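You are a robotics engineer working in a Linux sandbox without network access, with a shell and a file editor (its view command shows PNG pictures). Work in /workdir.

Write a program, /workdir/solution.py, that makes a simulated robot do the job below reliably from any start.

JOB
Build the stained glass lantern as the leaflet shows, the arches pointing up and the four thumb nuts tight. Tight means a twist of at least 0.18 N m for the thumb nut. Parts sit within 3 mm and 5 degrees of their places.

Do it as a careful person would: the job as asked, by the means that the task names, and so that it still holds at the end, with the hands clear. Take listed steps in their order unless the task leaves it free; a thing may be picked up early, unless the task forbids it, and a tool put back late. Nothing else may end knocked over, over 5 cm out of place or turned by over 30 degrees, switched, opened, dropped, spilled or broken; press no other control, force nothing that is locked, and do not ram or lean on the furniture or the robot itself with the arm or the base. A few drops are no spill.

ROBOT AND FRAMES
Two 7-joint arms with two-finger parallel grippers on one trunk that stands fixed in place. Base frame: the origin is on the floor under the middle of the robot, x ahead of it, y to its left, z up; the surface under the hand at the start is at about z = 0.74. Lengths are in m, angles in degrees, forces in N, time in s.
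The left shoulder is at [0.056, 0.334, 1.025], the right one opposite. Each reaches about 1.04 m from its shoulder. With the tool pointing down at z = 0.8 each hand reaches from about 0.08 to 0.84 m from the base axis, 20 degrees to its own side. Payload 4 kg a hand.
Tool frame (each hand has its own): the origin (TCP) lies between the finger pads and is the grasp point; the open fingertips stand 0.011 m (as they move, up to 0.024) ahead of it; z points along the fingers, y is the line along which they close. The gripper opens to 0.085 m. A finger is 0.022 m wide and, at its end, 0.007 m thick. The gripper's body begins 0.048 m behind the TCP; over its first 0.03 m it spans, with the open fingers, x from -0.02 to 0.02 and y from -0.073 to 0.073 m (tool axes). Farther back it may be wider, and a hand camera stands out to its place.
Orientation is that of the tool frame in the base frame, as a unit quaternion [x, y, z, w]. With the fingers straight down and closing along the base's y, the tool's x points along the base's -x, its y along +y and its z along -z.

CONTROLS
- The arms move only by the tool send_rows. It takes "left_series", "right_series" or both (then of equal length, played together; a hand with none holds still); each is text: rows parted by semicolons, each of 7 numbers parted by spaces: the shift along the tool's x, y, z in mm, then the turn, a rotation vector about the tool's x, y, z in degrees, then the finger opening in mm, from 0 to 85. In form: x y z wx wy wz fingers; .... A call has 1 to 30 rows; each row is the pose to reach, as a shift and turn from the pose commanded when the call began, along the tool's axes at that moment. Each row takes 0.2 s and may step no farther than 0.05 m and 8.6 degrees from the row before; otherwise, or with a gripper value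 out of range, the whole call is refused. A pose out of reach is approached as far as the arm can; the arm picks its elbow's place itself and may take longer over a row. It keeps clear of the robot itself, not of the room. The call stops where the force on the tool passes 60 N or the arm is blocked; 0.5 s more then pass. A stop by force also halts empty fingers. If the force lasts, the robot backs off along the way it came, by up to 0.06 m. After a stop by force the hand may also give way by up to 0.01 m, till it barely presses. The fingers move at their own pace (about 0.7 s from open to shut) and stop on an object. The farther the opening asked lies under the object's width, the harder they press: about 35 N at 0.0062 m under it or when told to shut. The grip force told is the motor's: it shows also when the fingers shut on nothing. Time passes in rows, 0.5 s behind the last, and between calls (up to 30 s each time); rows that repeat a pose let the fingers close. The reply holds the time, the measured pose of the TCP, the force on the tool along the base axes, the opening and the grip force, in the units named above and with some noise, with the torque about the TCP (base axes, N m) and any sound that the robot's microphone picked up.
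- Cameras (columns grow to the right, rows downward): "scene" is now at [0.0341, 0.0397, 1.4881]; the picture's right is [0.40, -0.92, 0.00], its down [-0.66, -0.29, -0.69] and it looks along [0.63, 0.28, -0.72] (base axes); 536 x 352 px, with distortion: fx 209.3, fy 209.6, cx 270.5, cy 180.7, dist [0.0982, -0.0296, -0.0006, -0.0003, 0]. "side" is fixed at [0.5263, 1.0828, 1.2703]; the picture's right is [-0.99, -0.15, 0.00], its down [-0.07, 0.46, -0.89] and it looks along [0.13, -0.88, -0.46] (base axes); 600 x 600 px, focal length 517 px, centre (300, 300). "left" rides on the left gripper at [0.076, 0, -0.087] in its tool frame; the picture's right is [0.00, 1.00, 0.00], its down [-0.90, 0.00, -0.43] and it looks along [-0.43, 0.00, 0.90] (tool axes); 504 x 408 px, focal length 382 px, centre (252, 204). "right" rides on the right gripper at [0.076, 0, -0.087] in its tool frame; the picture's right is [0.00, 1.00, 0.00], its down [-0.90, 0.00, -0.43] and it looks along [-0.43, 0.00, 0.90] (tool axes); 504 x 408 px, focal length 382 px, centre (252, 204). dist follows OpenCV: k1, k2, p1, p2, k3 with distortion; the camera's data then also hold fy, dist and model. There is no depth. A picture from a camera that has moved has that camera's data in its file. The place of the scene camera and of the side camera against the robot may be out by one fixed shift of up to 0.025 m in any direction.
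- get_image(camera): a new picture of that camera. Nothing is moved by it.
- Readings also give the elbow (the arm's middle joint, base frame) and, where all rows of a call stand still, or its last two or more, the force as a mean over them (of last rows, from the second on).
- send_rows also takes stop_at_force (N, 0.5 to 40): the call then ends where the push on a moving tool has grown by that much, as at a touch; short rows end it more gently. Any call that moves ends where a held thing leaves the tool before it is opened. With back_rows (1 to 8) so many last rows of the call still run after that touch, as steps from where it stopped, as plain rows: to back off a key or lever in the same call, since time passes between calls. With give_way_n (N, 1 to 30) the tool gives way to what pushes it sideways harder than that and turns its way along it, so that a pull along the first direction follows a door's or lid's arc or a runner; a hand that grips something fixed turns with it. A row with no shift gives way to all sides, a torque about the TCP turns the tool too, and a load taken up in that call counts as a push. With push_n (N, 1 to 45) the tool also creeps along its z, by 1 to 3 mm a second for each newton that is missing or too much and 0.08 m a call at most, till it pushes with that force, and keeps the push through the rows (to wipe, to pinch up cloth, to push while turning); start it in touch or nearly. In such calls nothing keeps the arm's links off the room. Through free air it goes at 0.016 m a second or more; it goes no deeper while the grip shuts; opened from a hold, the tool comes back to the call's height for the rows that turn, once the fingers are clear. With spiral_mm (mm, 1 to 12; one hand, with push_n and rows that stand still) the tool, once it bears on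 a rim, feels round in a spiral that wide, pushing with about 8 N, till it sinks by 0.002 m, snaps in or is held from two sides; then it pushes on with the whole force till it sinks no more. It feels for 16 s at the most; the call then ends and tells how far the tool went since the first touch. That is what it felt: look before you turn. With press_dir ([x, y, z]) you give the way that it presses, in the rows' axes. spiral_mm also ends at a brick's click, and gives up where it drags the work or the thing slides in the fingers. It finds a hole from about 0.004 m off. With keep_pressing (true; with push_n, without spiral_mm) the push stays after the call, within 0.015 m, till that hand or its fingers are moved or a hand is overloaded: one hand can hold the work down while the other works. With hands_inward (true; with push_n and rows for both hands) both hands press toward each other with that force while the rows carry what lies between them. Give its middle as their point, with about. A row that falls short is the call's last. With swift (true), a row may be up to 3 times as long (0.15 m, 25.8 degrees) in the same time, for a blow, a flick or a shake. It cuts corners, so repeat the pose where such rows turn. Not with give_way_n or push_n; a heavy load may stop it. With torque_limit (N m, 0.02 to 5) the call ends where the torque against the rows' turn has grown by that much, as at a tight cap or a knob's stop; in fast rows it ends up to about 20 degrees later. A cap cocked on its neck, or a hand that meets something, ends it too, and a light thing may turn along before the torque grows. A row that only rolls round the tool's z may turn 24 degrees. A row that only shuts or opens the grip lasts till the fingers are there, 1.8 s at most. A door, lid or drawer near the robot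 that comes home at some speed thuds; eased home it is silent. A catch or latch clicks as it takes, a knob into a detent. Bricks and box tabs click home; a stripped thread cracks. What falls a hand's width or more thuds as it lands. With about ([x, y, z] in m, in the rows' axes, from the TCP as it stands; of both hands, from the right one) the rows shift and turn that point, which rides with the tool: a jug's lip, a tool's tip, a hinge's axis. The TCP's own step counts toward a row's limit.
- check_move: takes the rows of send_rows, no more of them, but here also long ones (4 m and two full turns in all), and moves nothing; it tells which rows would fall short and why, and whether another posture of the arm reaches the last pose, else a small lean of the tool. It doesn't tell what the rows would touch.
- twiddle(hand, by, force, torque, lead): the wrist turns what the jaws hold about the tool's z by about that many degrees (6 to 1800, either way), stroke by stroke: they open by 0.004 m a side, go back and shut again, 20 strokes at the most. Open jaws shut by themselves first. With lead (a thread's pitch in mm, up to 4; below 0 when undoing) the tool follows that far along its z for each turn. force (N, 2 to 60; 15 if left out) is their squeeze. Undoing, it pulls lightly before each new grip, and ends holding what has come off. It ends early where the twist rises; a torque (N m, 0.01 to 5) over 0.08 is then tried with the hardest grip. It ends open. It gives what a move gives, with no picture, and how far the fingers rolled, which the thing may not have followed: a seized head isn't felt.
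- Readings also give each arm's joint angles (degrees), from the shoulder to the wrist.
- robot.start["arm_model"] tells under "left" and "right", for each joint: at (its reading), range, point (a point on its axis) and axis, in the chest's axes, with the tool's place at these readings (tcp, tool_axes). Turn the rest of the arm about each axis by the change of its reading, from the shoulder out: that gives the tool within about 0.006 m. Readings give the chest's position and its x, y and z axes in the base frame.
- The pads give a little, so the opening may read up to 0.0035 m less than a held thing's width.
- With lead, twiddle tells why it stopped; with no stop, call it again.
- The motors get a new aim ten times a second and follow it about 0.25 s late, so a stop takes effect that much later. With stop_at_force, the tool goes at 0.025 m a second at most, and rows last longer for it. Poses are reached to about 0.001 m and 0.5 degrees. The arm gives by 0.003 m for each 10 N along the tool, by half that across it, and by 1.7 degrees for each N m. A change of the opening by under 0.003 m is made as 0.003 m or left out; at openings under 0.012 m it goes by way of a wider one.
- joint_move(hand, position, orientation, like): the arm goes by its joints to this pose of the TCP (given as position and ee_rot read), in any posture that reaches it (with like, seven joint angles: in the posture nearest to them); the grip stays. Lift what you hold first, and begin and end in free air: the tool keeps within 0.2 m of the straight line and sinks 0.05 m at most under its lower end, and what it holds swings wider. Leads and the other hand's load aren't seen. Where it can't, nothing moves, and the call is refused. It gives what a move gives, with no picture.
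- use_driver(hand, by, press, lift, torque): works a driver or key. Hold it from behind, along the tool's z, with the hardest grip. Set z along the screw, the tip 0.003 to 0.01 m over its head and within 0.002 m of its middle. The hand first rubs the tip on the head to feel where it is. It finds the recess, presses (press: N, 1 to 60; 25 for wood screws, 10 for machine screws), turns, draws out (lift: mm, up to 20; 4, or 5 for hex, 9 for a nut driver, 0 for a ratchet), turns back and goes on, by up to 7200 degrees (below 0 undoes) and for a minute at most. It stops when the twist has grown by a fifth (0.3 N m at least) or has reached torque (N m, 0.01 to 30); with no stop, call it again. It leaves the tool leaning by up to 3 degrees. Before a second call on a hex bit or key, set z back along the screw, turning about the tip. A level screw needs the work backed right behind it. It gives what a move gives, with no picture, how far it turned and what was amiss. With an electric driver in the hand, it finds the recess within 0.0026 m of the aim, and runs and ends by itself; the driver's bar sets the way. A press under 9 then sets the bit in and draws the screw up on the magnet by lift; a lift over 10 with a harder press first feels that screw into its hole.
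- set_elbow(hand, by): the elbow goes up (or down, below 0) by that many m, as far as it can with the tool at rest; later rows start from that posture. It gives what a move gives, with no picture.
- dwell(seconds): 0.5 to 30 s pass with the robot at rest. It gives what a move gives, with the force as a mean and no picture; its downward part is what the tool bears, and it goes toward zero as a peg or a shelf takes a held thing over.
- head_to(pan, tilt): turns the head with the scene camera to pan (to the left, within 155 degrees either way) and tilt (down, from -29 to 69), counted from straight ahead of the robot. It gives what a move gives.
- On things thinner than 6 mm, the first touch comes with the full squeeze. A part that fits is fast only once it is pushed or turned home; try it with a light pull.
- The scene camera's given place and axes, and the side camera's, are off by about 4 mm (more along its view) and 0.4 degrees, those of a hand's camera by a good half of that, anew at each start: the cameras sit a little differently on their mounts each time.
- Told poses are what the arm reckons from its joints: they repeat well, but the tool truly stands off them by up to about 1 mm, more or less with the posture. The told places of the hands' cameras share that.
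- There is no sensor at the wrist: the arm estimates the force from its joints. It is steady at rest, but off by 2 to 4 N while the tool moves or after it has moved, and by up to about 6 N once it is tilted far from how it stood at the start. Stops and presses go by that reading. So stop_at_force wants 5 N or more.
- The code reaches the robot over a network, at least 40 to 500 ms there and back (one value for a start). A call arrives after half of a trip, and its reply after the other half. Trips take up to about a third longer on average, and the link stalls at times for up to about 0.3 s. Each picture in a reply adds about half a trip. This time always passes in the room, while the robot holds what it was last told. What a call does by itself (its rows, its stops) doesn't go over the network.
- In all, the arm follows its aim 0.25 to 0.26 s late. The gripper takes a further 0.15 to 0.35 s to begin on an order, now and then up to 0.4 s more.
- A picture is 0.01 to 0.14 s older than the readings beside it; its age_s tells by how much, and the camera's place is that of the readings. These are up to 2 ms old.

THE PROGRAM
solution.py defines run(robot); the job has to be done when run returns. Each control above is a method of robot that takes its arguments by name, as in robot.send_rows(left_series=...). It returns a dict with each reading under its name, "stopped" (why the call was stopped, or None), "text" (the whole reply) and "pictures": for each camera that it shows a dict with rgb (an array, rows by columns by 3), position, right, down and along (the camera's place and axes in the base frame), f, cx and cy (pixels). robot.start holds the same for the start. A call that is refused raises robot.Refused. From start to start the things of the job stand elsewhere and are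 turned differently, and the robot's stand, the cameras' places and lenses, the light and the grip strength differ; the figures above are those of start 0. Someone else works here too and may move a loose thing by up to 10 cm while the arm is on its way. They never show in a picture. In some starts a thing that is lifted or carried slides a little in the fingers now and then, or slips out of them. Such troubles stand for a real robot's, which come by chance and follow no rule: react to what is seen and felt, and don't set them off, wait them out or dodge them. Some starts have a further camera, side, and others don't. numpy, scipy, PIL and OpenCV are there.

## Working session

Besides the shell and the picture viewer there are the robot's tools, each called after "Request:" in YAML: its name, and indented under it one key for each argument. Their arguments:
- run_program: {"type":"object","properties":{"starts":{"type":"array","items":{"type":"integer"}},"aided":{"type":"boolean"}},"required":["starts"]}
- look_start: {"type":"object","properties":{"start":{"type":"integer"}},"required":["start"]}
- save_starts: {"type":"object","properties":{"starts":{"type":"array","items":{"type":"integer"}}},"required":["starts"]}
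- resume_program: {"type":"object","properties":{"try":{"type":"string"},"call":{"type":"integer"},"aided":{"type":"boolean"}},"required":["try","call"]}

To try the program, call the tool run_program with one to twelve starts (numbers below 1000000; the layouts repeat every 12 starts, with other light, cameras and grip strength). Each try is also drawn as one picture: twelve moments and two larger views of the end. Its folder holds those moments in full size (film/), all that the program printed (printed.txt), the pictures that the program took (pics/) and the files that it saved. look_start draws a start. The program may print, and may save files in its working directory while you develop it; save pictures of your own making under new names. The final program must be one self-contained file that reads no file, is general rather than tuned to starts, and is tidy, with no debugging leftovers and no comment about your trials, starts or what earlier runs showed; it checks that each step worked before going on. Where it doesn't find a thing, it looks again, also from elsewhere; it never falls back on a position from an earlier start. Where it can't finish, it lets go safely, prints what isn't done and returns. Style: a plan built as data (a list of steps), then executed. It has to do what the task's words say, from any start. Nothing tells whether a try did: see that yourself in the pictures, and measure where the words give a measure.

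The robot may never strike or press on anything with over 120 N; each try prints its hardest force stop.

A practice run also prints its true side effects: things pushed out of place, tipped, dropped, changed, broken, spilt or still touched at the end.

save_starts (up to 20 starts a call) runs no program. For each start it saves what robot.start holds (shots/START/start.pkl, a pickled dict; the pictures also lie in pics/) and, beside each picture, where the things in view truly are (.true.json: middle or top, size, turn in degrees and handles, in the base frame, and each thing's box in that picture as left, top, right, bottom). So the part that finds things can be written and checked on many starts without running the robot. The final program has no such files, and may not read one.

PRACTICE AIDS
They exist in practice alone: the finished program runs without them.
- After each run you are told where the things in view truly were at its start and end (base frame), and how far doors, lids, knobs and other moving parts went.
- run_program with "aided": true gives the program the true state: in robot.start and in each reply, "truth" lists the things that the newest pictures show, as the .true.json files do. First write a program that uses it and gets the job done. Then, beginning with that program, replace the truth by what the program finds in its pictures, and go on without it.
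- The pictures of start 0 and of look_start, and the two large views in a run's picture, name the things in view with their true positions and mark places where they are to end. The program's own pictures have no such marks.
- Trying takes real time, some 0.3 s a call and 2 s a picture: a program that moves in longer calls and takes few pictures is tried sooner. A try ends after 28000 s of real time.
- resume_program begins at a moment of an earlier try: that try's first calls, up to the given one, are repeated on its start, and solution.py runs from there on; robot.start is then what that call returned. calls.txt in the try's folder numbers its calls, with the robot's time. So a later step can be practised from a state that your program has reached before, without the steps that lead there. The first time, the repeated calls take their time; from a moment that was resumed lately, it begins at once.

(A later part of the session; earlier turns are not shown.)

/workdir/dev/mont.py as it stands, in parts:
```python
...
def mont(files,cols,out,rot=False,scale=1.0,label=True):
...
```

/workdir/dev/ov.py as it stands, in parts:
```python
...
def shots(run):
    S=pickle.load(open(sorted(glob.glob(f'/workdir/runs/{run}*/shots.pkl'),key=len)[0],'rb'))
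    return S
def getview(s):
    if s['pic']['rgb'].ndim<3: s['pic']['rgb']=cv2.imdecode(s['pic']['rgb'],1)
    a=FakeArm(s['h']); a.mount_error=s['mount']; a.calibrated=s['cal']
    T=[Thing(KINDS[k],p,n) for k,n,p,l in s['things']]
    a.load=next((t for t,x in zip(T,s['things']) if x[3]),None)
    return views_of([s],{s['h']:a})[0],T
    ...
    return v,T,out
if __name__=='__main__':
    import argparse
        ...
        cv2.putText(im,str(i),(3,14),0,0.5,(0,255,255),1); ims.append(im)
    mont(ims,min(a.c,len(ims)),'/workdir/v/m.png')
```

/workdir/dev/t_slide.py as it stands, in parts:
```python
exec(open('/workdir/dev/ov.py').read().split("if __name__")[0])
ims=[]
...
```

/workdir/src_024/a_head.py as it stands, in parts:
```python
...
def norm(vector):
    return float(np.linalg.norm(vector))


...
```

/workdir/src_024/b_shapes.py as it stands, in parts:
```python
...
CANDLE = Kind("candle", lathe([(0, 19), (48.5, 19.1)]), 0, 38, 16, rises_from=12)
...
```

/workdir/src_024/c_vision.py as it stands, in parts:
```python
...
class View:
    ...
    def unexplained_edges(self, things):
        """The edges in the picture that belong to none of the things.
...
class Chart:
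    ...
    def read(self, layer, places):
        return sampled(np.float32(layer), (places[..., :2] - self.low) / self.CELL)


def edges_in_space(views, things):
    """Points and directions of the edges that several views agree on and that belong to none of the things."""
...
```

Request:
run_program:
  starts: [96,97,98,99,100,101,102,103,104,105,106,107]

```text
start 96: the program ran to its end; ended at 1737 s after 583 calls; force stops 0; side effects: none; picture: runs/024_start96/film.png
truly, at the start (base frame, m): lantern base middle [0.647, 0.197, 0.807], turned -2.0 degrees; corner post middle [0.44, 0.192, 0.801], turned -74.0 degrees; corner post middle [0.458, 0.128, 0.801], turned -74.0 degrees; corner post middle [0.504, 0.21, 0.801], turned -74.0 degrees; corner post middle [0.522, 0.146, 0.801], turned -74.0 degrees; candle middle [0.838, 0.111, 0.765], turned -135.0 degrees; blue pane middle [0.739, 0.372, 0.798], turned -89.0 degrees; red pane middle [0.635, 0.37, 0.798], turned -89.0 degrees; green pane middle [0.791, 0.372, 0.798], turned -89.0 degrees; yellow pane middle [0.687, 0.371, 0.798], turned -89.0 degrees; crown plate middle [0.516, 0.487, 0.749], turned 42.0 degrees; lantern roof middle [0.43, -0.003, 0.775], turned 76.0 degrees; thumb nut middle [0.617, -0.135, 0.754], turned -166.0 degrees; thumb nut middle [0.692, -0.001, 0.754], turned -74.0 degrees; thumb nut middle [0.565, -0.113, 0.754], turned 105.0 degrees; thumb nut middle [0.567, -0.192, 0.754], turned -144.0 degrees
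truly, at the end (base frame, m): lantern base middle [0.647, 0.197, 0.807], turned -2.0 degrees; corner post middle [0.599, 0.153, 0.808], turned -92.0 degrees; corner post middle [0.692, 0.15, 0.808], turned -91.0 degrees; corner post middle [0.695, 0.242, 0.808], turned -92.0 degrees; corner post middle [0.603, 0.245, 0.808], turned -92.0 degrees; candle middle [0.648, 0.198, 0.783], turned -92.0 degrees; blue pane middle [0.646, 0.151, 0.81], turned 178.0 degrees; red pane middle [0.693, 0.195, 0.81], turned 88.0 degrees; green pane middle [0.649, 0.244, 0.81], turned 178.0 degrees; yellow pane middle [0.601, 0.198, 0.81], turned 88.0 degrees; crown plate middle [0.647, 0.198, 0.872], turned -2.0 degrees; lantern roof middle [0.647, 0.197, 0.908], turned 104.0 degrees; thumb nut middle [0.695, 0.242, 0.881], turned -136.0 degrees; thumb nut middle [0.692, 0.15, 0.881], turned -75.0 degrees; thumb nut middle [0.6, 0.153, 0.881], turned 136.0 degrees; thumb nut middle [0.603, 0.245, 0.881], turned -91.0 degrees
Trying to mount a thumb nut: the fingers missed the thumb nut.
The lantern is built.

start 97: the program ran to its end; ended at 1733 s after 629 calls; force stops 0; side effects: none; picture: runs/024_start97/film.png
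truly, at the start (base frame, m): lantern base middle [0.558, 0.102, 0.807], turned -53.0 degrees; corner post middle [0.519, -0.073, 0.801], turned -84.0 degrees; corner post middle [0.526, -0.139, 0.801], turned -84.0 degrees; corner post middle [0.585, -0.066, 0.801], turned -84.0 degrees; corner post middle [0.591, -0.132, 0.801], turned -84.0 degrees; candle middle [0.883, -0.065, 0.765], turned -90.0 degrees; blue pane middle [0.662, 0.268, 0.798], turned -91.0 degrees; red pane middle [0.558, 0.269, 0.798], turned -91.0 degrees; green pane middle [0.714, 0.267, 0.798], turned -91.0 degrees; yellow pane middle [0.61, 0.268, 0.798], turned -91.0 degrees; crown plate middle [0.586, 0.454, 0.749], turned -65.0 degrees; lantern roof middle [0.601, -0.238, 0.775], turned 71.0 degrees; thumb nut middle [0.702, -0.076, 0.754], turned -20.0 degrees; thumb nut middle [0.707, -0.248, 0.754], turned -116.0 degrees; thumb nut middle [0.698, 0.145, 0.754], turned -106.0 degrees; thumb nut middle [0.821, -0.09, 0.754], turned -29.0 degrees
truly, at the end (base frame, m): lantern base middle [0.558, 0.101, 0.807], turned -53.0 degrees; corner post middle [0.494, 0.11, 0.808], turned -53.0 degrees; corner post middle [0.622, 0.093, 0.808], turned -53.0 degrees; corner post middle [0.549, 0.037, 0.808], turned -143.0 degrees; corner post middle [0.567, 0.166, 0.808], turned -53.0 degrees; candle middle [0.559, 0.101, 0.783], turned -18.0 degrees; blue pane middle [0.522, 0.074, 0.81], turned -53.0 degrees; red pane middle [0.586, 0.064, 0.81], turned 37.0 degrees; green pane middle [0.595, 0.129, 0.81], turned -53.0 degrees; yellow pane middle [0.53, 0.138, 0.81], turned 37.0 degrees; crown plate middle [0.559, 0.102, 0.872], turned -143.0 degrees; lantern roof middle [0.559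, 0.101, 0.908], turned 94.0 degrees; thumb nut middle [0.549, 0.037, 0.881], turned -22.0 degrees; thumb nut middle [0.623, 0.093, 0.881], turned -76.0 degrees; thumb nut middle [0.494, 0.111, 0.881], turned -124.0 degrees; thumb nut middle [0.567, 0.166, 0.881], turned 69.0 degrees
Trying to mount a candle: the candle is not where it was.
Trying to mount a candle: the candle is not where it was.
The lantern is built.

start 98: the program ran to its end; ended at 1660 s after 610 calls; force stops 0; side effects: none; picture: runs/024_start98/film.png
truly, at the start (base frame, m): lantern base middle [0.602, 0.211, 0.807], turned 10.0 degrees; corner post middle [0.54, 0.058, 0.801], turned -73.0 degrees; corner post middle [0.559, -0.005, 0.801], turned -73.0 degrees; corner post middle [0.603, 0.077, 0.801], turned -73.0 degrees; corner post middle [0.622, 0.014, 0.801], turned -73.0 degrees; candle middle [0.763, -0.012, 0.765], turned -76.0 degrees; blue pane middle [0.654, 0.367, 0.798], turned -91.0 degrees; red pane middle [0.55, 0.369, 0.798], turned -91.0 degrees; green pane middle [0.706, 0.366, 0.798], turned -91.0 degrees; yellow pane middle [0.602, 0.368, 0.798], turned -91.0 degrees; crown plate middle [0.612, 0.505, 0.749], turned 171.0 degrees; lantern roof middle [0.752, 0.189, 0.775], turned -179.0 degrees; thumb nut middle [0.742, 0.086, 0.754], turned 73.0 degrees; thumb nut middle [0.871, -0.04, 0.754], turned 23.0 degrees; thumb nut middle [0.488, 0.314, 0.754], turned -11.0 degrees; thumb nut middle [0.532, -0.181, 0.754], turned 180.0 degrees
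truly, at the end (base frame, m): lantern base middle [0.602, 0.211, 0.807], turned 10.0 degrees; corner post middle [0.565, 0.159, 0.808], turned 9.0 degrees; corner post middle [0.64, 0.265, 0.808], turned 9.0 degrees; corner post middle [0.656, 0.174, 0.808], turned -80.0 degrees; corner post middle [0.55, 0.25, 0.808], turned 9.0 degrees; candle middle [0.603, 0.212, 0.783], turned -68.0 degrees; blue pane middle [0.611, 0.166, 0.81], turned -171.0 degrees; red pane middle [0.648, 0.219, 0.81], turned 100.0 degrees; green pane middle [0.595, 0.257, 0.81], turned -171.0 degrees; yellow pane middle [0.558, 0.204, 0.81], turned 100.0 degrees; crown plate middle [0.602, 0.212, 0.872], turned 99.0 degrees; lantern roof middle [0.602, 0.212, 0.908], turned -170.0 degrees; thumb nut middle [0.64, 0.265, 0.881], turned 91.0 degrees; thumb nut middle [0.549, 0.25, 0.881], turned -7.0 degrees; thumb nut middle [0.565, 0.159, 0.881], turned -12.0 degrees; thumb nut middle [0.655, 0.174, 0.881], turned -165.0 degrees
The lantern is built.

start 99: the program ran to its end; ended at 1494 s after 587 calls; force stops 0; side effects: none; picture: runs/024_start99/film.png
truly, at the start (base frame, m): lantern base middle [0.601, 0.153, 0.807], turned -147.0 degrees; corner post middle [0.561, 0.001, 0.801], turned -104.0 degrees; corner post middle [0.545, -0.064, 0.801], turned -104.0 degrees; corner post middle [0.625, -0.015, 0.801], turned -104.0 degrees; corner post middle [0.609, -0.079, 0.801], turned -104.0 degrees; candle middle [0.914, -0.114, 0.765], turned -38.0 degrees; blue pane middle [0.703, 0.315, 0.798], turned -90.0 degrees; red pane middle [0.599, 0.315, 0.798], turned -90.0 degrees; green pane middle [0.755, 0.315, 0.798], turned -90.0 degrees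; yellow pane middle [0.651, 0.315, 0.798], turned -90.0 degrees; crown plate middle [0.545, 0.504, 0.749], turned -20.0 degrees; lantern roof middle [0.805, 0.134, 0.775], turned -171.0 degrees; thumb nut middle [0.671, -0.16, 0.754], turned -98.0 degrees; thumb nut middle [0.763, -0.001, 0.754], turned 145.0 degrees; thumb nut middle [0.724, -0.21, 0.754], turned 94.0 degrees; thumb nut middle [0.596, -0.269, 0.754], turned 161.0 degrees
truly, at the end (base frame, m): lantern base middle [0.601, 0.153, 0.807], turned -147.0 degrees; corner post middle [0.615, 0.216, 0.808], turned -148.0 degrees; corner post middle [0.538, 0.166, 0.808], turned -147.0 degrees; corner post middle [0.588, 0.089, 0.808], turned -148.0 degrees; corner post middle [0.665, 0.139, 0.808], turned -146.0 degrees; candle middle [0.602, 0.152, 0.783], turned 24.0 degrees; blue pane middle [0.576, 0.191, 0.81], turned 33.0 degrees; red pane middle [0.563, 0.127, 0.81], turned -57.0 degrees; green pane middle [0.627, 0.114, 0.81], turned 33.0 degrees; yellow pane middle [0.639, 0.177, 0.81], turned -56.0 degrees; crown plate middle [0.602, 0.152, 0.872], turned -57.0 degrees; lantern roof middle [0.601, 0.152, 0.908], turned -168.0 degrees; thumb nut middle [0.538, 0.166, 0.881], turned -80.0 degrees; thumb nut middle [0.615, 0.216, 0.881], turned 122.0 degrees; thumb nut middle [0.665, 0.139, 0.881], turned 124.0 degrees; thumb nut middle [0.588, 0.089, 0.881], turned -176.0 degrees
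Trying to mount a thumb nut: the thumb nut is not where it was.
The lantern is built.

start 100: the program ran to its end; ended at 129 s after 55 calls; force stops 0; side effects: none; picture: runs/024_start100/film.png
truly, at the start (base frame, m): lantern base middle [0.512, 0.059, 0.807], turned -77.0 degrees; corner post middle [0.636, -0.045, 0.801], turned -91.0 degrees; corner post middle [0.635, -0.111, 0.801], turned -91.0 degrees; corner post middle [0.702, -0.046, 0.801], turned -91.0 degrees; corner post middle [0.701, -0.112, 0.801], turned -91.0 degrees; candle middle [0.528, -0.124, 0.765], turned -164.0 degrees; blue pane middle [0.622, 0.251, 0.798], turned -68.0 degrees; red pane middle [0.526, 0.212, 0.798], turned -68.0 degrees; green pane middle [0.67, 0.271, 0.798], turned -68.0 degrees; yellow pane middle [0.574, 0.232, 0.798], turned -68.0 degrees; crown plate middle [0.794, 0.312, 0.749], turned -82.0 degrees; lantern roof middle [0.804, -0.033, 0.775], turned 109.0 degrees; thumb nut middle [0.493, -0.236, 0.754], turned 108.0 degrees; thumb nut middle [0.665, -0.179, 0.754], turned 149.0 degrees; thumb nut middle [0.63, 0.125, 0.754], turned -108.0 degrees; thumb nut middle [0.593, -0.289, 0.754], turned -15.0 degrees
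truly, at the end (base frame, m): lantern base middle [0.512, 0.059, 0.807], turned -77.0 degrees; corner post middle [0.636, -0.045, 0.801], turned -91.0 degrees; corner post middle [0.635, -0.111, 0.801], turned -91.0 degrees; corner post middle [0.702, -0.046, 0.801], turned -91.0 degrees; corner post middle [0.701, -0.112, 0.801], turned -91.0 degrees; candle middle [0.515, -0.069, 0.765], turned -160.0 degrees; blue pane middle [0.622, 0.251, 0.798], turned -68.0 degrees; red pane middle [0.526, 0.212, 0.798], turned -68.0 degrees; green pane middle [0.67, 0.271, 0.798], turned -68.0 degrees; yellow pane middle [0.574, 0.232, 0.798], turned -68.0 degrees; crown plate middle [0.794, 0.312, 0.749], turned -82.0 degrees; lantern roof middle [0.804, -0.033, 0.775], turned 109.0 degrees; thumb nut middle [0.493, -0.236, 0.754], turned 108.0 degrees; thumb nut middle [0.665, -0.179, 0.754], turned 149.0 degrees; thumb nut middle [0.63, 0.125, 0.754], turned -108.0 degrees; thumb nut middle [0.593, -0.289, 0.754], turned -15.0 degrees
Trying to mount a candle: the candle is not where it was.
els.reshape(len(pixels), -1, 2), None, smoothness, borderMode=cv2.BORDER_REPLICATE)
cv2.error: OpenCV(4.12.0) /io/opencv/modules/imgproc/src/imgwarp.cpp:1713: error: (-215:Assertion failed) dst.cols < SHRT_MAX && dst.rows < SHRT_MAX && src.cols < SHRT_MAX && src.rows < SHRT_MAX in function 'remap'

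start 101: the program ran to its end; ended at 1473 s after 554 calls; force stops 0; side effects: none; picture: runs/024_start101/film.png
truly, at the start (base frame, m): lantern base middle [0.728, 0.154, 0.807], turned 5.0 degrees; corner post middle [0.636, 0.019, 0.801], turned -81.0 degrees; corner post middle [0.646, -0.046, 0.801], turned -81.0 degrees; corner post middle [0.701, 0.029, 0.801], turned -81.0 degrees; corner post middle [0.711, -0.036, 0.801], turned -81.0 degrees; candle middle [0.561, 0.084, 0.765], turned 58.0 degrees; blue pane middle [0.718, 0.317, 0.798], turned -97.0 degrees; red pane middle [0.615, 0.329, 0.798], turned -97.0 degrees; green pane middle [0.77, 0.311, 0.798], turned -97.0 degrees; yellow pane middle [0.666, 0.323, 0.798], turned -97.0 degrees; crown plate middle [0.806, 0.481, 0.749], turned -107.0 degrees; lantern roof middle [0.881, -0.035, 0.775], turned -163.0 degrees; thumb nut middle [0.444, -0.052, 0.754], turned 3.0 degrees; thumb nut middle [0.377, -0.051, 0.754], turned -56.0 degrees; thumb nut middle [0.525, -0.144, 0.754], turned 66.0 degrees; thumb nut middle [0.453, 0.063, 0.754], turned -128.0 degrees
truly, at the end (base frame, m): lantern base middle [0.653, 0.165, 0.807], turned 8.0 degrees; corner post middle [0.614, 0.114, 0.808], turned -83.0 degrees; corner post middle [0.705, 0.126, 0.808], turned -83.0 degrees; corner post middle [0.692, 0.217, 0.808], turned -82.0 degrees; corner post middle [0.601, 0.205, 0.808], turned -82.0 degrees; candle middle [0.653, 0.166, 0.783], turned 133.0 degrees; blue pane middle [0.659, 0.12, 0.81], turned -173.0 degrees; red pane middle [0.698, 0.172, 0.81], turned 98.0 degrees; green pane middle [0.646, 0.211, 0.81], turned -172.0 degrees; yellow pane middle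 [0.608, 0.16, 0.81], turned 98.0 degrees; crown plate middle [0.652, 0.166, 0.872], turned -173.0 degrees; lantern roof middle [0.653, 0.165, 0.908], turned -170.0 degrees; thumb nut middle [0.692, 0.217, 0.881], turned 47.0 degrees; thumb nut middle [0.705, 0.126, 0.881], turned -40.0 degrees; thumb nut middle [0.601, 0.205, 0.881], turned 85.0 degrees; thumb nut middle [0.614, 0.114, 0.881], turned 109.0 degrees
Trying to mount a candle: the candle has slid too far in the fingers.
The lantern is built.

start 102: the program ran to its end; ended at 1647 s after 614 calls; force stops 0; side effects: none; picture: runs/024_start102/film.png
truly, at the start (base frame, m): lantern base middle [0.658, 0.055, 0.807], turned 175.0 degrees; corner post middle [0.604, -0.07, 0.801], turned -92.0 degrees; corner post middle [0.602, -0.136, 0.801], turned -92.0 degrees; corner post middle [0.67, -0.072, 0.801], turned -92.0 degrees; corner post middle [0.668, -0.138, 0.801], turned -92.0 degrees; candle middle [0.812, -0.047, 0.765], turned -27.0 degrees; blue pane middle [0.664, 0.232, 0.798], turned -87.0 degrees; red pane middle [0.56, 0.227, 0.798], turned -87.0 degrees; green pane middle [0.716, 0.234, 0.798], turned -87.0 degrees; yellow pane middle [0.612, 0.229, 0.798], turned -87.0 degrees; crown plate middle [0.847, 0.398, 0.749], turned 179.0 degrees; lantern roof middle [0.859, -0.144, 0.775], turned 167.0 degrees; thumb nut middle [0.74, -0.221, 0.754], turned -23.0 degrees; thumb nut middle [0.51, -0.134, 0.754], turned 98.0 degrees; thumb nut middle [0.993, -0.201, 0.754], turned -20.0 degrees; thumb nut middle [0.759, -0.145, 0.754], turned 60.0 degrees
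truly, at the end (base frame, m): lantern base middle [0.624, 0.073, 0.807], turned 176.0 degrees; corner post middle [0.673, 0.115, 0.808], turned -94.0 degrees; corner post middle [0.581, 0.121, 0.808], turned -94.0 degrees; corner post middle [0.575, 0.029, 0.808], turned -93.0 degrees; corner post middle [0.667, 0.023, 0.808], turned -94.0 degrees; candle middle [0.625, 0.073, 0.783], turned -33.0 degrees; blue pane middle [0.628, 0.118, 0.81], turned -3.0 degrees; red pane middle [0.578, 0.075, 0.81], turned -94.0 degrees; green pane middle [0.622, 0.027, 0.81], turned -4.0 degrees; yellow pane middle [0.67, 0.07, 0.81], turned -94.0 degrees; crown plate middle [0.625, 0.073, 0.872], turned 176.0 degrees; lantern roof middle [0.624, 0.072, 0.908], turned -167.0 degrees; thumb nut middle [0.581, 0.121, 0.881], turned -53.0 degrees; thumb nut middle [0.673, 0.115, 0.881], turned 142.0 degrees; thumb nut middle [0.667, 0.024, 0.881], turned 37.0 degrees; thumb nut middle [0.575, 0.03, 0.881], turned 73.0 degrees
Trying to mount a thumb nut: the thumb nut is not where it was.
The lantern is built.

start 103: the program ran to its end; ended at 1465 s after 582 calls; force stops 0; side effects: none; picture: runs/024_start103/film.png
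truly, at the start (base frame, m): lantern base middle [0.675, 0.168, 0.807], turned -87.0 degrees; corner post middle [0.621, 0.025, 0.801], turned -107.0 degrees; corner post middle [0.602, -0.038, 0.801], turned -107.0 degrees; corner post middle [0.684, 0.006, 0.801], turned -107.0 degrees; corner post middle [0.665, -0.057, 0.801], turned -107.0 degrees; candle middle [0.774, -0.032, 0.765], turned 148.0 degrees; blue pane middle [0.683, 0.336, 0.798], turned -80.0 degrees; red pane middle [0.581, 0.318, 0.798], turned -80.0 degrees; green pane middle [0.734, 0.345, 0.798], turned -80.0 degrees; yellow pane middle [0.632, 0.327, 0.798], turned -80.0 degrees; crown plate middle [0.743, 0.524, 0.749], turned -131.0 degrees; lantern roof middle [0.826, 0.168, 0.775], turned -18.0 degrees; thumb nut middle [0.544, 0.214, 0.754], turned 13.0 degrees; thumb nut middle [0.572, -0.121, 0.754], turned -103.0 degrees; thumb nut middle [0.537, -0.059, 0.754], turned -64.0 degrees; thumb nut middle [0.457, 0.092, 0.754], turned -146.0 degrees
truly, at the end (base frame, m): lantern base middle [0.662, 0.171, 0.807], turned -86.0 degrees; corner post middle [0.614, 0.214, 0.808], turned -86.0 degrees; corner post middle [0.62, 0.122, 0.808], turned -87.0 degrees; corner post middle [0.711, 0.128, 0.808], turned -87.0 degrees; corner post middle [0.705, 0.22, 0.808], turned -86.0 degrees; candle middle [0.662, 0.171, 0.783], turned -150.0 degrees; blue pane middle [0.617, 0.169, 0.81], turned -87.0 degrees; red pane middle [0.666, 0.124, 0.81], turned 4.0 degrees; green pane middle [0.709, 0.173, 0.81], turned -86.0 degrees; yellow pane middle [0.659, 0.217, 0.81], turned 4.0 degrees; crown plate middle [0.662, 0.171, 0.872], turned -176.0 degrees; lantern roof middle [0.662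, 0.17, 0.908], turned -14.0 degrees; thumb nut middle [0.705, 0.22, 0.881], turned 67.0 degrees; thumb nut middle [0.711, 0.128, 0.881], turned -79.0 degrees; thumb nut middle [0.619, 0.122, 0.881], turned -42.0 degrees; thumb nut middle [0.614, 0.214, 0.881], turned -138.0 degrees
Trying to mount a thumb nut: the thumb nut is not where it was.
The lantern is built.

start 104: the program ran to its end; ended at 1932 s after 649 calls; force stops 0; side effects: none; picture: runs/024_start104/film.png
truly, at the start (base frame, m): lantern base middle [0.652, 0.002, 0.807], turned 164.0 degrees; corner post middle [0.613, -0.126, 0.801], turned -88.0 degrees; corner post middle [0.615, -0.192, 0.801], turned -88.0 degrees; corner post middle [0.679, -0.124, 0.801], turned -88.0 degrees; corner post middle [0.68, -0.19, 0.801], turned -88.0 degrees; candle middle [0.745, -0.14, 0.765], turned 20.0 degrees; blue pane middle [0.718, 0.158, 0.798], turned -88.0 degrees; red pane middle [0.614, 0.154, 0.798], turned -88.0 degrees; green pane middle [0.77, 0.16, 0.798], turned -88.0 degrees; yellow pane middle [0.666, 0.156, 0.798], turned -88.0 degrees; crown plate middle [0.74, 0.341, 0.749], turned -86.0 degrees; lantern roof middle [0.719, -0.341, 0.775], turned -172.0 degrees; thumb nut middle [0.489, 0.075, 0.754], turned -96.0 degrees; thumb nut middle [0.434, -0.228, 0.754], turned -64.0 degrees; thumb nut middle [0.905, -0.303, 0.754], turned 98.0 degrees; thumb nut middle [0.51, -0.187, 0.754], turned 126.0 degrees
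truly, at the end (base frame, m): lantern base middle [0.589, 0.008, 0.807], turned 162.0 degrees; corner post middle [0.647, 0.037, 0.808], turned -108.0 degrees; corner post middle [0.559, 0.065, 0.808], turned -18.0 degrees; corner post middle [0.531, -0.022, 0.808], turned -17.0 degrees; corner post middle [0.619, -0.051, 0.808], turned -108.0 degrees; candle middle [0.589, 0.007, 0.783], turned 108.0 degrees; blue pane middle [0.604, 0.051, 0.81], turned -18.0 degrees; red pane middle [0.544, 0.021, 0.81], turned -108.0 degrees; green pane middle [0.575, -0.036, 0.81], turned -18.0 degrees; yellow pane middle [0.633, -0.007, 0.81], turned -108.0 degrees; crown plate middle [0.589, 0.007, 0.872], turned -108.0 degrees; lantern roof middle [0.589, 0.007, 0.908], turned -144.0 degrees; thumb nut middle [0.647, 0.037, 0.881], turned 121.0 degrees; thumb nut middle [0.559, 0.065, 0.881], turned -11.0 degrees; thumb nut middle [0.619, -0.051, 0.881], turned -177.0 degrees; thumb nut middle [0.531, -0.023, 0.881], turned 117.0 degrees
Trying to mount a green pane: the green pane is not seen in its seat.
Trying to mount a thumb nut: the thumb nut is not where it was.
The lantern is built.

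start 105: the program ran to its end; ended at 1373 s after 522 calls; force stops 0; side effects: none; picture: runs/024_start105/film.png
truly, at the start (base frame, m): lantern base middle [0.596, 0.057, 0.807], turned -89.0 degrees; corner post middle [0.441, -0.079, 0.801], turned -94.0 degrees; corner post middle [0.437, -0.145, 0.801], turned -94.0 degrees; corner post middle [0.507, -0.084, 0.801], turned -94.0 degrees; corner post middle [0.502, -0.149, 0.801], turned -94.0 degrees; candle middle [0.727, -0.162, 0.765], turned 49.0 degrees; blue pane middle [0.702, 0.219, 0.798], turned -92.0 degrees; red pane middle [0.598, 0.223, 0.798], turned -92.0 degrees; green pane middle [0.754, 0.217, 0.798], turned -92.0 degrees; yellow pane middle [0.65, 0.221, 0.798], turned -92.0 degrees; crown plate middle [0.424, 0.259, 0.749], turned -114.0 degrees; lantern roof middle [0.678, -0.287, 0.775], turned -49.0 degrees; thumb nut middle [0.81, -0.088, 0.754], turned 167.0 degrees; thumb nut middle [0.487, -0.22, 0.754], turned -119.0 degrees; thumb nut middle [0.669, -0.068, 0.754], turned 134.0 degrees; thumb nut middle [0.649, -0.13, 0.754], turned -122.0 degrees
truly, at the end (base frame, m): lantern base middle [0.596, 0.058, 0.807], turned -89.0 degrees; corner post middle [0.55, 0.103, 0.808], turned -89.0 degrees; corner post middle [0.551, 0.011, 0.808], turned -89.0 degrees; corner post middle [0.643, 0.012, 0.808], turned -90.0 degrees; corner post middle [0.642, 0.104, 0.808], turned -90.0 degrees; candle middle [0.597, 0.058, 0.783], turned 35.0 degrees; blue pane middle [0.551, 0.057, 0.81], turned -89.0 degrees; red pane middle [0.598, 0.013, 0.81], turned 0.0 degrees; green pane middle [0.643, 0.058, 0.81], turned -89.0 degrees; yellow pane middle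 [0.596, 0.104, 0.81], turned 0.0 degrees; crown plate middle [0.597, 0.058, 0.872], turned -89.0 degrees; lantern roof middle [0.596, 0.058, 0.908], turned -19.0 degrees; thumb nut middle [0.642, 0.104, 0.881], turned -102.0 degrees; thumb nut middle [0.55, 0.103, 0.881], turned -147.0 degrees; thumb nut middle [0.551, 0.011, 0.881], turned -150.0 degrees; thumb nut middle [0.643, 0.012, 0.881], turned -147.0 degrees
The lantern is built.

start 106: the program ran to its end; ended at 1452 s after 550 calls; force stops 0; side effects: none; picture: runs/024_start106/film.png
truly, at the start (base frame, m): lantern base middle [0.548, 0.075, 0.807], turned 93.0 degrees; corner post middle [0.516, -0.066, 0.801], turned -111.0 degrees; corner post middle [0.492, -0.128, 0.801], turned -111.0 degrees; corner post middle [0.577, -0.09, 0.801], turned -111.0 degrees; corner post middle [0.553, -0.151, 0.801], turned -111.0 degrees; candle middle [0.705, -0.071, 0.765], turned 178.0 degrees; blue pane middle [0.653, 0.215, 0.798], turned -90.0 degrees; red pane middle [0.549, 0.215, 0.798], turned -90.0 degrees; green pane middle [0.705, 0.215, 0.798], turned -90.0 degrees; yellow pane middle [0.601, 0.215, 0.798], turned -90.0 degrees; crown plate middle [0.546, 0.413, 0.749], turned -155.0 degrees; lantern roof middle [0.821, 0.011, 0.775], turned -64.0 degrees; thumb nut middle [0.708, -0.244, 0.754], turned -61.0 degrees; thumb nut middle [0.58, -0.292, 0.754], turned 143.0 degrees; thumb nut middle [0.882, -0.123, 0.754], turned 153.0 degrees; thumb nut middle [0.694, 0.027, 0.754], turned 66.0 degrees
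truly, at the end (base frame, m): lantern base middle [0.548, 0.075, 0.807], turned 93.0 degrees; corner post middle [0.595, 0.031, 0.808], turned 3.0 degrees; corner post middle [0.591, 0.123, 0.808], turned -87.0 degrees; corner post middle [0.5, 0.119, 0.808], turned -87.0 degrees; corner post middle [0.503, 0.027, 0.808], turned -87.0 degrees; candle middle [0.548, 0.075, 0.783], turned -134.0 degrees; blue pane middle [0.594, 0.077, 0.81], turned -87.0 degrees; red pane middle [0.546, 0.12, 0.81], turned 3.0 degrees; green pane middle [0.502, 0.073, 0.81], turned -88.0 degrees; yellow pane middle [0.549, 0.028, 0.81], turned 3.0 degrees; crown plate middle [0.548, 0.075, 0.872], turned -178.0 degrees; lantern roof middle [0.548, 0.075, 0.908], turned -47.0 degrees; thumb nut middle [0.499, 0.119, 0.881], turned -76.0 degrees; thumb nut middle [0.591, 0.123, 0.881], turned -133.0 degrees; thumb nut middle [0.504, 0.027, 0.881], turned -142.0 degrees; thumb nut middle [0.595, 0.031, 0.881], turned 63.0 degrees
Trying to mount a post: the post holder is not where it was.
The lantern is built.

start 107: the program ran to its end; ended at 2210 s after 790 calls; force stops 0; side effects: none; picture: runs/024_start107/film.png
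truly, at the start (base frame, m): lantern base middle [0.652, 0.144, 0.807], turned -75.0 degrees; corner post middle [0.564, -0.017, 0.801], turned -94.0 degrees; corner post middle [0.56, -0.083, 0.801], turned -94.0 degrees; corner post middle [0.63, -0.021, 0.801], turned -94.0 degrees; corner post middle [0.626, -0.087, 0.801], turned -94.0 degrees; candle middle [0.526, -0.164, 0.765], turned -106.0 degrees; blue pane middle [0.666, 0.324, 0.798], turned -86.0 degrees; red pane middle [0.562, 0.317, 0.798], turned -86.0 degrees; green pane middle [0.717, 0.328, 0.798], turned -86.0 degrees; yellow pane middle [0.614, 0.321, 0.798], turned -86.0 degrees; crown plate middle [0.503, 0.483, 0.749], turned -3.0 degrees; lantern roof middle [0.805, 0.019, 0.775], turned 160.0 degrees; thumb nut middle [0.905, -0.057, 0.754], turned 24.0 degrees; thumb nut middle [0.498, 0.1, 0.754], turned 31.0 degrees; thumb nut middle [0.659, -0.151, 0.754], turned 108.0 degrees; thumb nut middle [0.741, -0.148, 0.754], turned 15.0 degrees
truly, at the end (base frame, m): lantern base middle [0.652, 0.143, 0.807], turned -75.0 degrees; corner post middle [0.596, 0.176, 0.808], turned -75.0 degrees; corner post middle [0.62, 0.087, 0.808], turned -76.0 degrees; corner post middle [0.709, 0.111, 0.808], turned -75.0 degrees; corner post middle [0.684, 0.2, 0.808], turned -75.0 degrees; candle middle [0.653, 0.144, 0.783], turned -106.0 degrees; blue pane middle [0.609, 0.131, 0.81], turned -75.0 degrees; red pane middle [0.664, 0.1, 0.81], turned 15.0 degrees; green pane middle [0.697, 0.155, 0.81], turned -75.0 degrees; yellow pane middle [0.641, 0.188, 0.81], turned 15.0 degrees; crown plate middle [0.652, 0.144, 0.872], turned -75.0 degrees; lantern roof middle [0.653, 0.144, 0.908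], turned 175.0 degrees; thumb nut middle [0.684, 0.2, 0.881], turned 139.0 degrees; thumb nut middle [0.596, 0.176, 0.881], turned 20.0 degrees; thumb nut middle [0.62, 0.087, 0.881], turned 142.0 degrees; thumb nut middle [0.709, 0.111, 0.881], turned 53.0 degrees
Trying to mount a thumb nut: the right arm was stopped: stopped in row 4 (right hand): the held thing left the tool; the commanded pose is now the measured one.
Trying to mount a thumb nut: the left arm was stopped: stopped in row 4 (left hand): the held thing left the tool; the commanded pose is now the measured one.
The lantern is built.
```

```bash
cd /workdir; tail -32 runs/024_start100/log.txt | cut -c1-200; for s in 96 97 101 104 106; do echo "== $s"; grep -B6 -A7 '^!!' runs/024_start$s/log.txt | cut -c1-210; done
```

```text
* free_hands | call 43 v 22 t 103.0
* find_again candle | call 45 v 22 t 106.8
~^^^^^^^^^^^^^^^
  File "solution.py", line 2054, in attempt
    _ST['step']=PLAN.index(step) if step in PLAN else -1; _STATES[_ST['call']]=_state(b); return _att(b,step)
                                                                                                 ~~~~^^^^^^^^
  File "solution.py", line 1953, in attempt
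    builder.find_lost()
    ~~~~~~~~~~~~~~~~~^^
  File "solution.py", line 1590, in find_lost
    self.find_again(self.lost[0])
    ~~~~~~~~~~~~~~~^^^^^^^^^^^^^^
  File "solution.py", line 2001, in g
    try: r=f(s,*a,**k)
           ~^^^^^^^^^^
  File "solution.py", line 1572, in find_again
    elif self.bench.search(thing, views) and self.bench.search(thing, self.look_round(thing.middle, 225)):
         ~~~~~~~~~~~~~~~~~^^^^^^^^^^^^^^
  File "solution.py", line 2001, in g
    try: r=f(s,*a,**k)
           ~^^^^^^^^^^
  File "solution.py", line 1096, in search
    edges = edges[self.chart.read(self.bare, edges) > 0.5]
                  ~~~~~~~~~~~~~~~^^^^^^^^^^^^^^^^^^
  File "solution.py", line 680, in read
    return sampled(np.float32(layer), (places[..., :2] - self.low) / self.CELL)
  File "solution.py", line 343, in sampled
    values = cv2.remap(image, pixels.reshape(len(pixels), -1, 2), None, smoothness, borderMode=cv2.BORDER_REPLICATE)
cv2.error: OpenCV(4.12.0) /io/opencv/modules/imgproc/src/imgwarp.cpp:1713: error: (-215:Assertion failed) dst.cols < SHRT_MAX && dst.rows < SHRT_MAX && src.cols < SHRT_MAX && src.rows < SHRT_MAX in fu


cpu 27 calls 55 pics 27
== 96
   fit v115 base 0.70 n 1060 d [ 0.04 -0.26 -0.56 -0.   -0.   -0.2 ] at [646.22 197.25 739.44  -0.    -0.    -2.09]
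   fit v115 thumb nut 0.93 n 72 d [-0.11  0.23 -0.18 -0.16 -0.17  0.  ] at [693.76 241.78 866.26  -0.16  -0.17  -2.09]
* mount thumb nut | call 460 v 116 t 1346.8
* pick_up thumb nut | call 460 v 116 t 1346.8
   fit v116 thumb nut 0.88 n 91 d [-1.57 -0.79 -0.1   0.   -0.    0.  ] at [ 565.95 -192.19  739.9     0.     -0.      0.  ]
   fit v117 thumb nut 0.84 n 88 d [ 0.15 -0.15 -0.05  0.    0.    0.  ] at [ 566.1  -192.35  739.95    0.      0.      0.  ]
!! TROUBLE in take : the fingers missed the thumb nut | call 469 v 118
* free_hands | call 469 v 118 t 1371.2
* find_again thumb nut | call 471 v 118 t 1375.3
   tell_top_from_bottom ('thumb nut', 2)
   search ('thumb nut', True, 'v118-122', 'mid', array([ 626.64, -207.63,  754.75]), 'lean 0 low 0.0', 'in', 'thumb nut', '')
   tell_top_from_bottom ('thumb nut', 0)
   search ('thumb nut', True, 'v123-127', 'mid', array([ 626.86, -207.62,  754.75]), 'lean 0 low 0.0', 'in', 'thumb nut', '')
* mount thumb nut | call 491 v 128 t 1428.6
== 97
   best v22 candle 0.97 d [  0.7    0.01   1.03  -0.01 -16.65   0.02]
   see_load ('slide', array([-10.93,  -2.95,  -2.  ,  -4.32,  16.08,  -0.02]))
   fit v23 candle 0.95 n 80 d [ 0.02  0.03  0.02 -0.01  0.04  0.  ] at [387.45 -12.17 767.71   0.06   0.26  90.11]
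   see_load ('slide', array([-10.87,  -2.97,  -2.03,  -4.32,  16.04,  -0.02]))
   lower ('22.0 went 20.40', 'F', array([ 2. , -2.9,  1.7]), 'stopped in row 16 (right hand): the force on the tool changed by as much as was asked; the')
   fit v24 candle 0.17 n 109 d [-0.26  4.37  0.11 -0.    0.    0.  ] at [387.74  -7.63 740.11  -0.     0.    89.98]
!! TROUBLE in take : the candle is not where it was | call 59 v 25
* free_hands | call 59 v 25 t 150.2
* find_again candle | call 61 v 25 t 154.2
   tell_top_from_bottom ('candle', 0)
   search ('candle', True, 'v25-29', 'mid', array([383.  ,   7.29, 764.25]), 'lean 0 low 0.0', 'in', 'candle', '')
   tell_top_from_bottom ('candle', 0)
   search ('candle', True, 'v30-34', 'mid', array([383.38,   7.35, 764.25]), 'lean 0 low 0.0', 'in', 'candle', '')
* mount candle | call 81 v 35 t 200.4
   fit v35 candle 0.95 n 109 d [-0.18 -0.16 -0.32  0.    0.   -0.  ] at [383.19   7.19 739.68   0.     0.   -40.11]
   fit v36 candle 0.00 n 109 d [ 0.  0.  0. -0. -0.  0.] at [383.19   7.19 740.     0.     0.   -40.11]
!! TROUBLE in take : the candle is not where it was | call 85 v 37
* free_hands | call 85 v 37 t 217.4
* find_again candle | call 87 v 37 t 221.4
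   tell_top_from_bottom ('candle', 0)
   search ('candle', True, 'v37-41', 'mid', array([465.84,  -4.06, 764.25]), 'lean 0 low 0.0', 'in', 'candle', '')
   tell_top_from_bottom ('candle', 0)
   search ('candle', True, 'v42-46', 'mid', array([466.23,  -4.37, 764.25]), 'lean 0 low 0.0', 'in', 'candle', '')
* mount candle | call 107 v 47 t 266.1
== 101
   fit v27 candle 0.97 n 104 d [ 1.22 -0.41 -0.03  0.    0.   -0.  ] at [561.3   84.76 739.97   0.     0.    -0.  ]
   fit v28 candle 0.96 n 107 d [ 0.22  0.01  0.19  0.    0.   -0.  ] at [561.52  84.77 740.19   0.     0.    -0.  ]
   take ('left', 'tilt 10 roll 12 bend 31 spare 225 gap 37.6', array([-0.6, -0.1,  2.4]), array([  1.8,  54.2, -44.1,  93.4,  56.4,  45.4, -55.6]), 'call', 66)
   fit v29 candle 0.24 n 106 d [-0.62  0.02 -0.96 -0.03 -2.45 -0.  ] at [651.59 166.8  890.77  -0.33   2.55  22.73]
   best v29 candle 0.93 d [ -0.29   0.28  21.62   0.97 -13.39   2.22]
   see_load ('slide', array([ -9.73,   3.15, -20.62,   4.41,  12.68,  -2.22]))
!! TROUBLE in mount : the candle has slid too far in the fingers | call 69 v 30
* free_hands | call 69 v 30 t 162.4
* mount candle | call 69 v 30 t 162.4
* set_down left | call 69 v 30 t 162.4
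   fit v30 candle 0.82 n 93 d [ 0.71  0.07  1.13 -0.02 -4.24 -0.  ] at [480.63 167.21 766.31   3.56   2.29 -47.18]
   best v30 candle 0.91 d [ 0.92  0.09  1.47 -0.15 -5.22 -0.01]
   see_load ('slide', array([-13.68,   4.12, -21.13,   5.41,  16.8 ,  -2.25]))
   fit v31 candle 0.84 n 49 d [ 0.51  0.04  2.76 -0.01 -1.11 -0.  ] at [482.64 164.13 764.45  -0.18   1.05  27.81]
== 104
   fit v75 post 0.78 n 257 d [ 0.47  0.18 -0.05 -0.    0.01 -0.15] at [620.14 -50.82 753.13   0.    -0.01 162.27]
   align (array([-0.73,  0.12,  0.05,  0.  , -0.02,  0.09]), 'spare 106', array([-0.9, -0.5, -1.4]), 'call', 212)
   lower ('17.0 went 17.80', 'F', array([-0.3,  0. , -0.5]), '')
   lower ('91.2 went 90.80', 'F', array([ 0.2,  0.6, -2.7]), '')
   fit v76 base 0.71 n 1391 d [-0.11  0.13 -0.09  0.    0.   -0.04] at [590.55   7.09 739.91   0.     0.   162.37]
   fit v76 green pane 0.61 n 54 d [ 0.01  0.02 -0.28 -0.05  0.02  0.39] at [576.63 -36.74 757.62  -0.05   0.02 162.76]
!! TROUBLE in mount : the green pane is not seen in its seat | call 218 v 77
* free_hands | call 218 v 77 t 485.1
* find_again green pane | call 218 v 77 t 485.1
   search ('green pane', True, 'v77-81', 'mid', array([575.41, -34.63, 810.23]), 'lean 1 low 18.0', 'in', 'base', '')
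   search ('green pane', True, 'v82-86', 'mid', array([574.2 , -35.68, 810.1 ]), 'lean 1 low 18.0', 'in', 'base', '')
* mount green pane | call 239 v 87 t 539.7
* mount yellow pane | call 239 v 87 t 539.7
   fit v87 pane rack 0.89 n 875 d [ 1.66 -1.42 -0.21  0.   -0.   -0.07] at [693.78 157.79 739.95   0.    -0.   -87.83]
--
   >> stroke 0.23 rows 30 stopped in row 2 ( Tz 0.12 F [0.7, -1.1, -1.5] j7 105.1 gap 0.026 grip 19.6 [0.5596, 0.0655, 0.8944] t 1258.4
   fit v128 base 0.80 n 999 d [ 0.46 -0.39 -0.34  0.   -0.   -0.27] at [589.51   8.   739.66   0.    -0.   162.33]
   fit v128 thumb nut 0.96 n 72 d [-0.25 -0.08 -0.38 -0.01 -0.23 -0.  ] at [559.38  65.72 866.28  -0.01  -0.23 162.33]
* mount thumb nut | call 458 v 129 t 1264.3
   fit v129 thumb nut 0.91 n 88 d [-0.42  0.23 -0.16  0.    0.   -0.  ] at [ 510.59 -185.47  739.84    0.      0.     -0.  ]
   fit v130 thumb nut 0.00 n 90 d [ 0.  0.  0. -0.  0.  0.] at [ 510.59 -185.47  740.      0.      0.     -0.  ]
!! TROUBLE in take : the thumb nut is not where it was | call 462 v 131
* free_hands | call 462 v 131 t 1276.7
* find_again thumb nut | call 464 v 131 t 1280.7
   tell_top_from_bottom ('thumb nut', 4)
   search ('thumb nut', True, 'v131-135', 'mid', array([ 433.65, -181.36,  755.68]), 'lean 4 low 0.0', 'in', 'thumb nut', '')
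   tell_top_from_bottom ('thumb nut', 1)
   search ('thumb nut', True, 'v136-140', 'mid', array([ 433.2 , -181.21,  754.75]), 'lean 0 low 0.0', 'in', 'thumb nut', '')
* mount thumb nut | call 484 v 141 t 1328.4
== 106
   align (array([ 0.04, -0.12, -0.1 ,  0.2 ,  0.14, -0.18]), 'spare 228', array([0. , 1.4, 1.4]), 'call', 55)
   lower ('12.9 went 11.90', 'F', array([-2.7, -1.2,  2.5]), '')
   fit v25 base 0.93 n 898 d [-0.33 -0.1  -0.14 -0.    0.   -0.02] at [546.82  76.33 739.86  -0.     0.    92.82]
   fit v25 candle 0.98 n 86 d [ 0.18 -0.07  0.26 -0.06  0.33 -0.  ] at [547.    76.26 758.13  -0.06   0.33  92.82]
* mount post | call 60 v 26 t 133.5
   fit v26 post holder 0.31 n 1366 d [-3.08  0.33 -3.11 -0.    0.   -0.85] at [ 532.1  -112.77  736.89   -0.      0.    -21.98]
!! TROUBLE in take : the post holder is not where it was | call 62 v 27
* free_hands | call 62 v 27 t 136.4
* find_again post holder | call 62 v 27 t 136.4
   seek ('post holder', np.True_, array([ 533.38, -107.9 ,  740.  ,   -0.  ,   -0.  ,  -21.23]))
* mount post | call 72 v 32 t 156.5
   fit v32 post holder 0.75 n 1327 d [ 0.6   0.65 -0.71 -0.    0.   -0.08] at [ 533.99 -107.25  739.29   -0.      0.    -21.3 ]
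   fit v32 post 0.73 n 258 d [-0.17  0.02 -0.04  0.1   0.03 -0.11] at [515.06 -64.5  745.96   0.1    0.03 -21.41]
   fit v33 post holder 0.77 n 1243 d [-0.04 -0.46  0.    0.    0.    0.11] at [ 533.95 -107.71  740.     -0.      0.    -21.19]
```

```bash
cd /workdir && cat > dev/t_s100.py <<'EOF'
exec(open('/workdir/dev/ov.py').read().split("if __name__")[0])
S=shots('024_start100'); V=[getview(s) for s in S[22:27]]; T=V[0][1]; V=[v for v,_ in V]
c=[t for t in T if t.kind is CANDLE][0]; O=[t for t in T if t is not c]
ims=[]
for v in V:
    r,n,m=v.unexplained_edges(O); print(len(r),v.table_colour,'noise',np.median(np.abs(v.rgb-cv2.GaussianBlur(v.rgb,(0,0),1.5))[v.open],axis=0))
    if len(ims)<4: ims+= [np.uint8(v.rgb[:,:,::-1]),np.uint8(255*np.dstack([np.linalg.norm(m,axis=2)>.95]*3))]
t0=time.time(); E=edges_in_space(V,O); print(len(E),time.time()-t0)
mont(ims,2,'/workdir/v/m.png')
EOF
OMP_NUM_THREADS=1 python3 dev/t_s100.py
```

```text
12627 [89. 66. 42.] noise [1.69 1.67 1.66]
6481 [104.  79.  52.] noise [1.79 1.71 1.71]
8713 [101.  76.  50.] noise [1.74 1.69 1.69]
13664 [91. 67. 42.] noise [1.74 1.67 1.68]
12957 [93. 69. 43.] noise [1.73 1.66 1.66]
48301 2.0301904678344727
```

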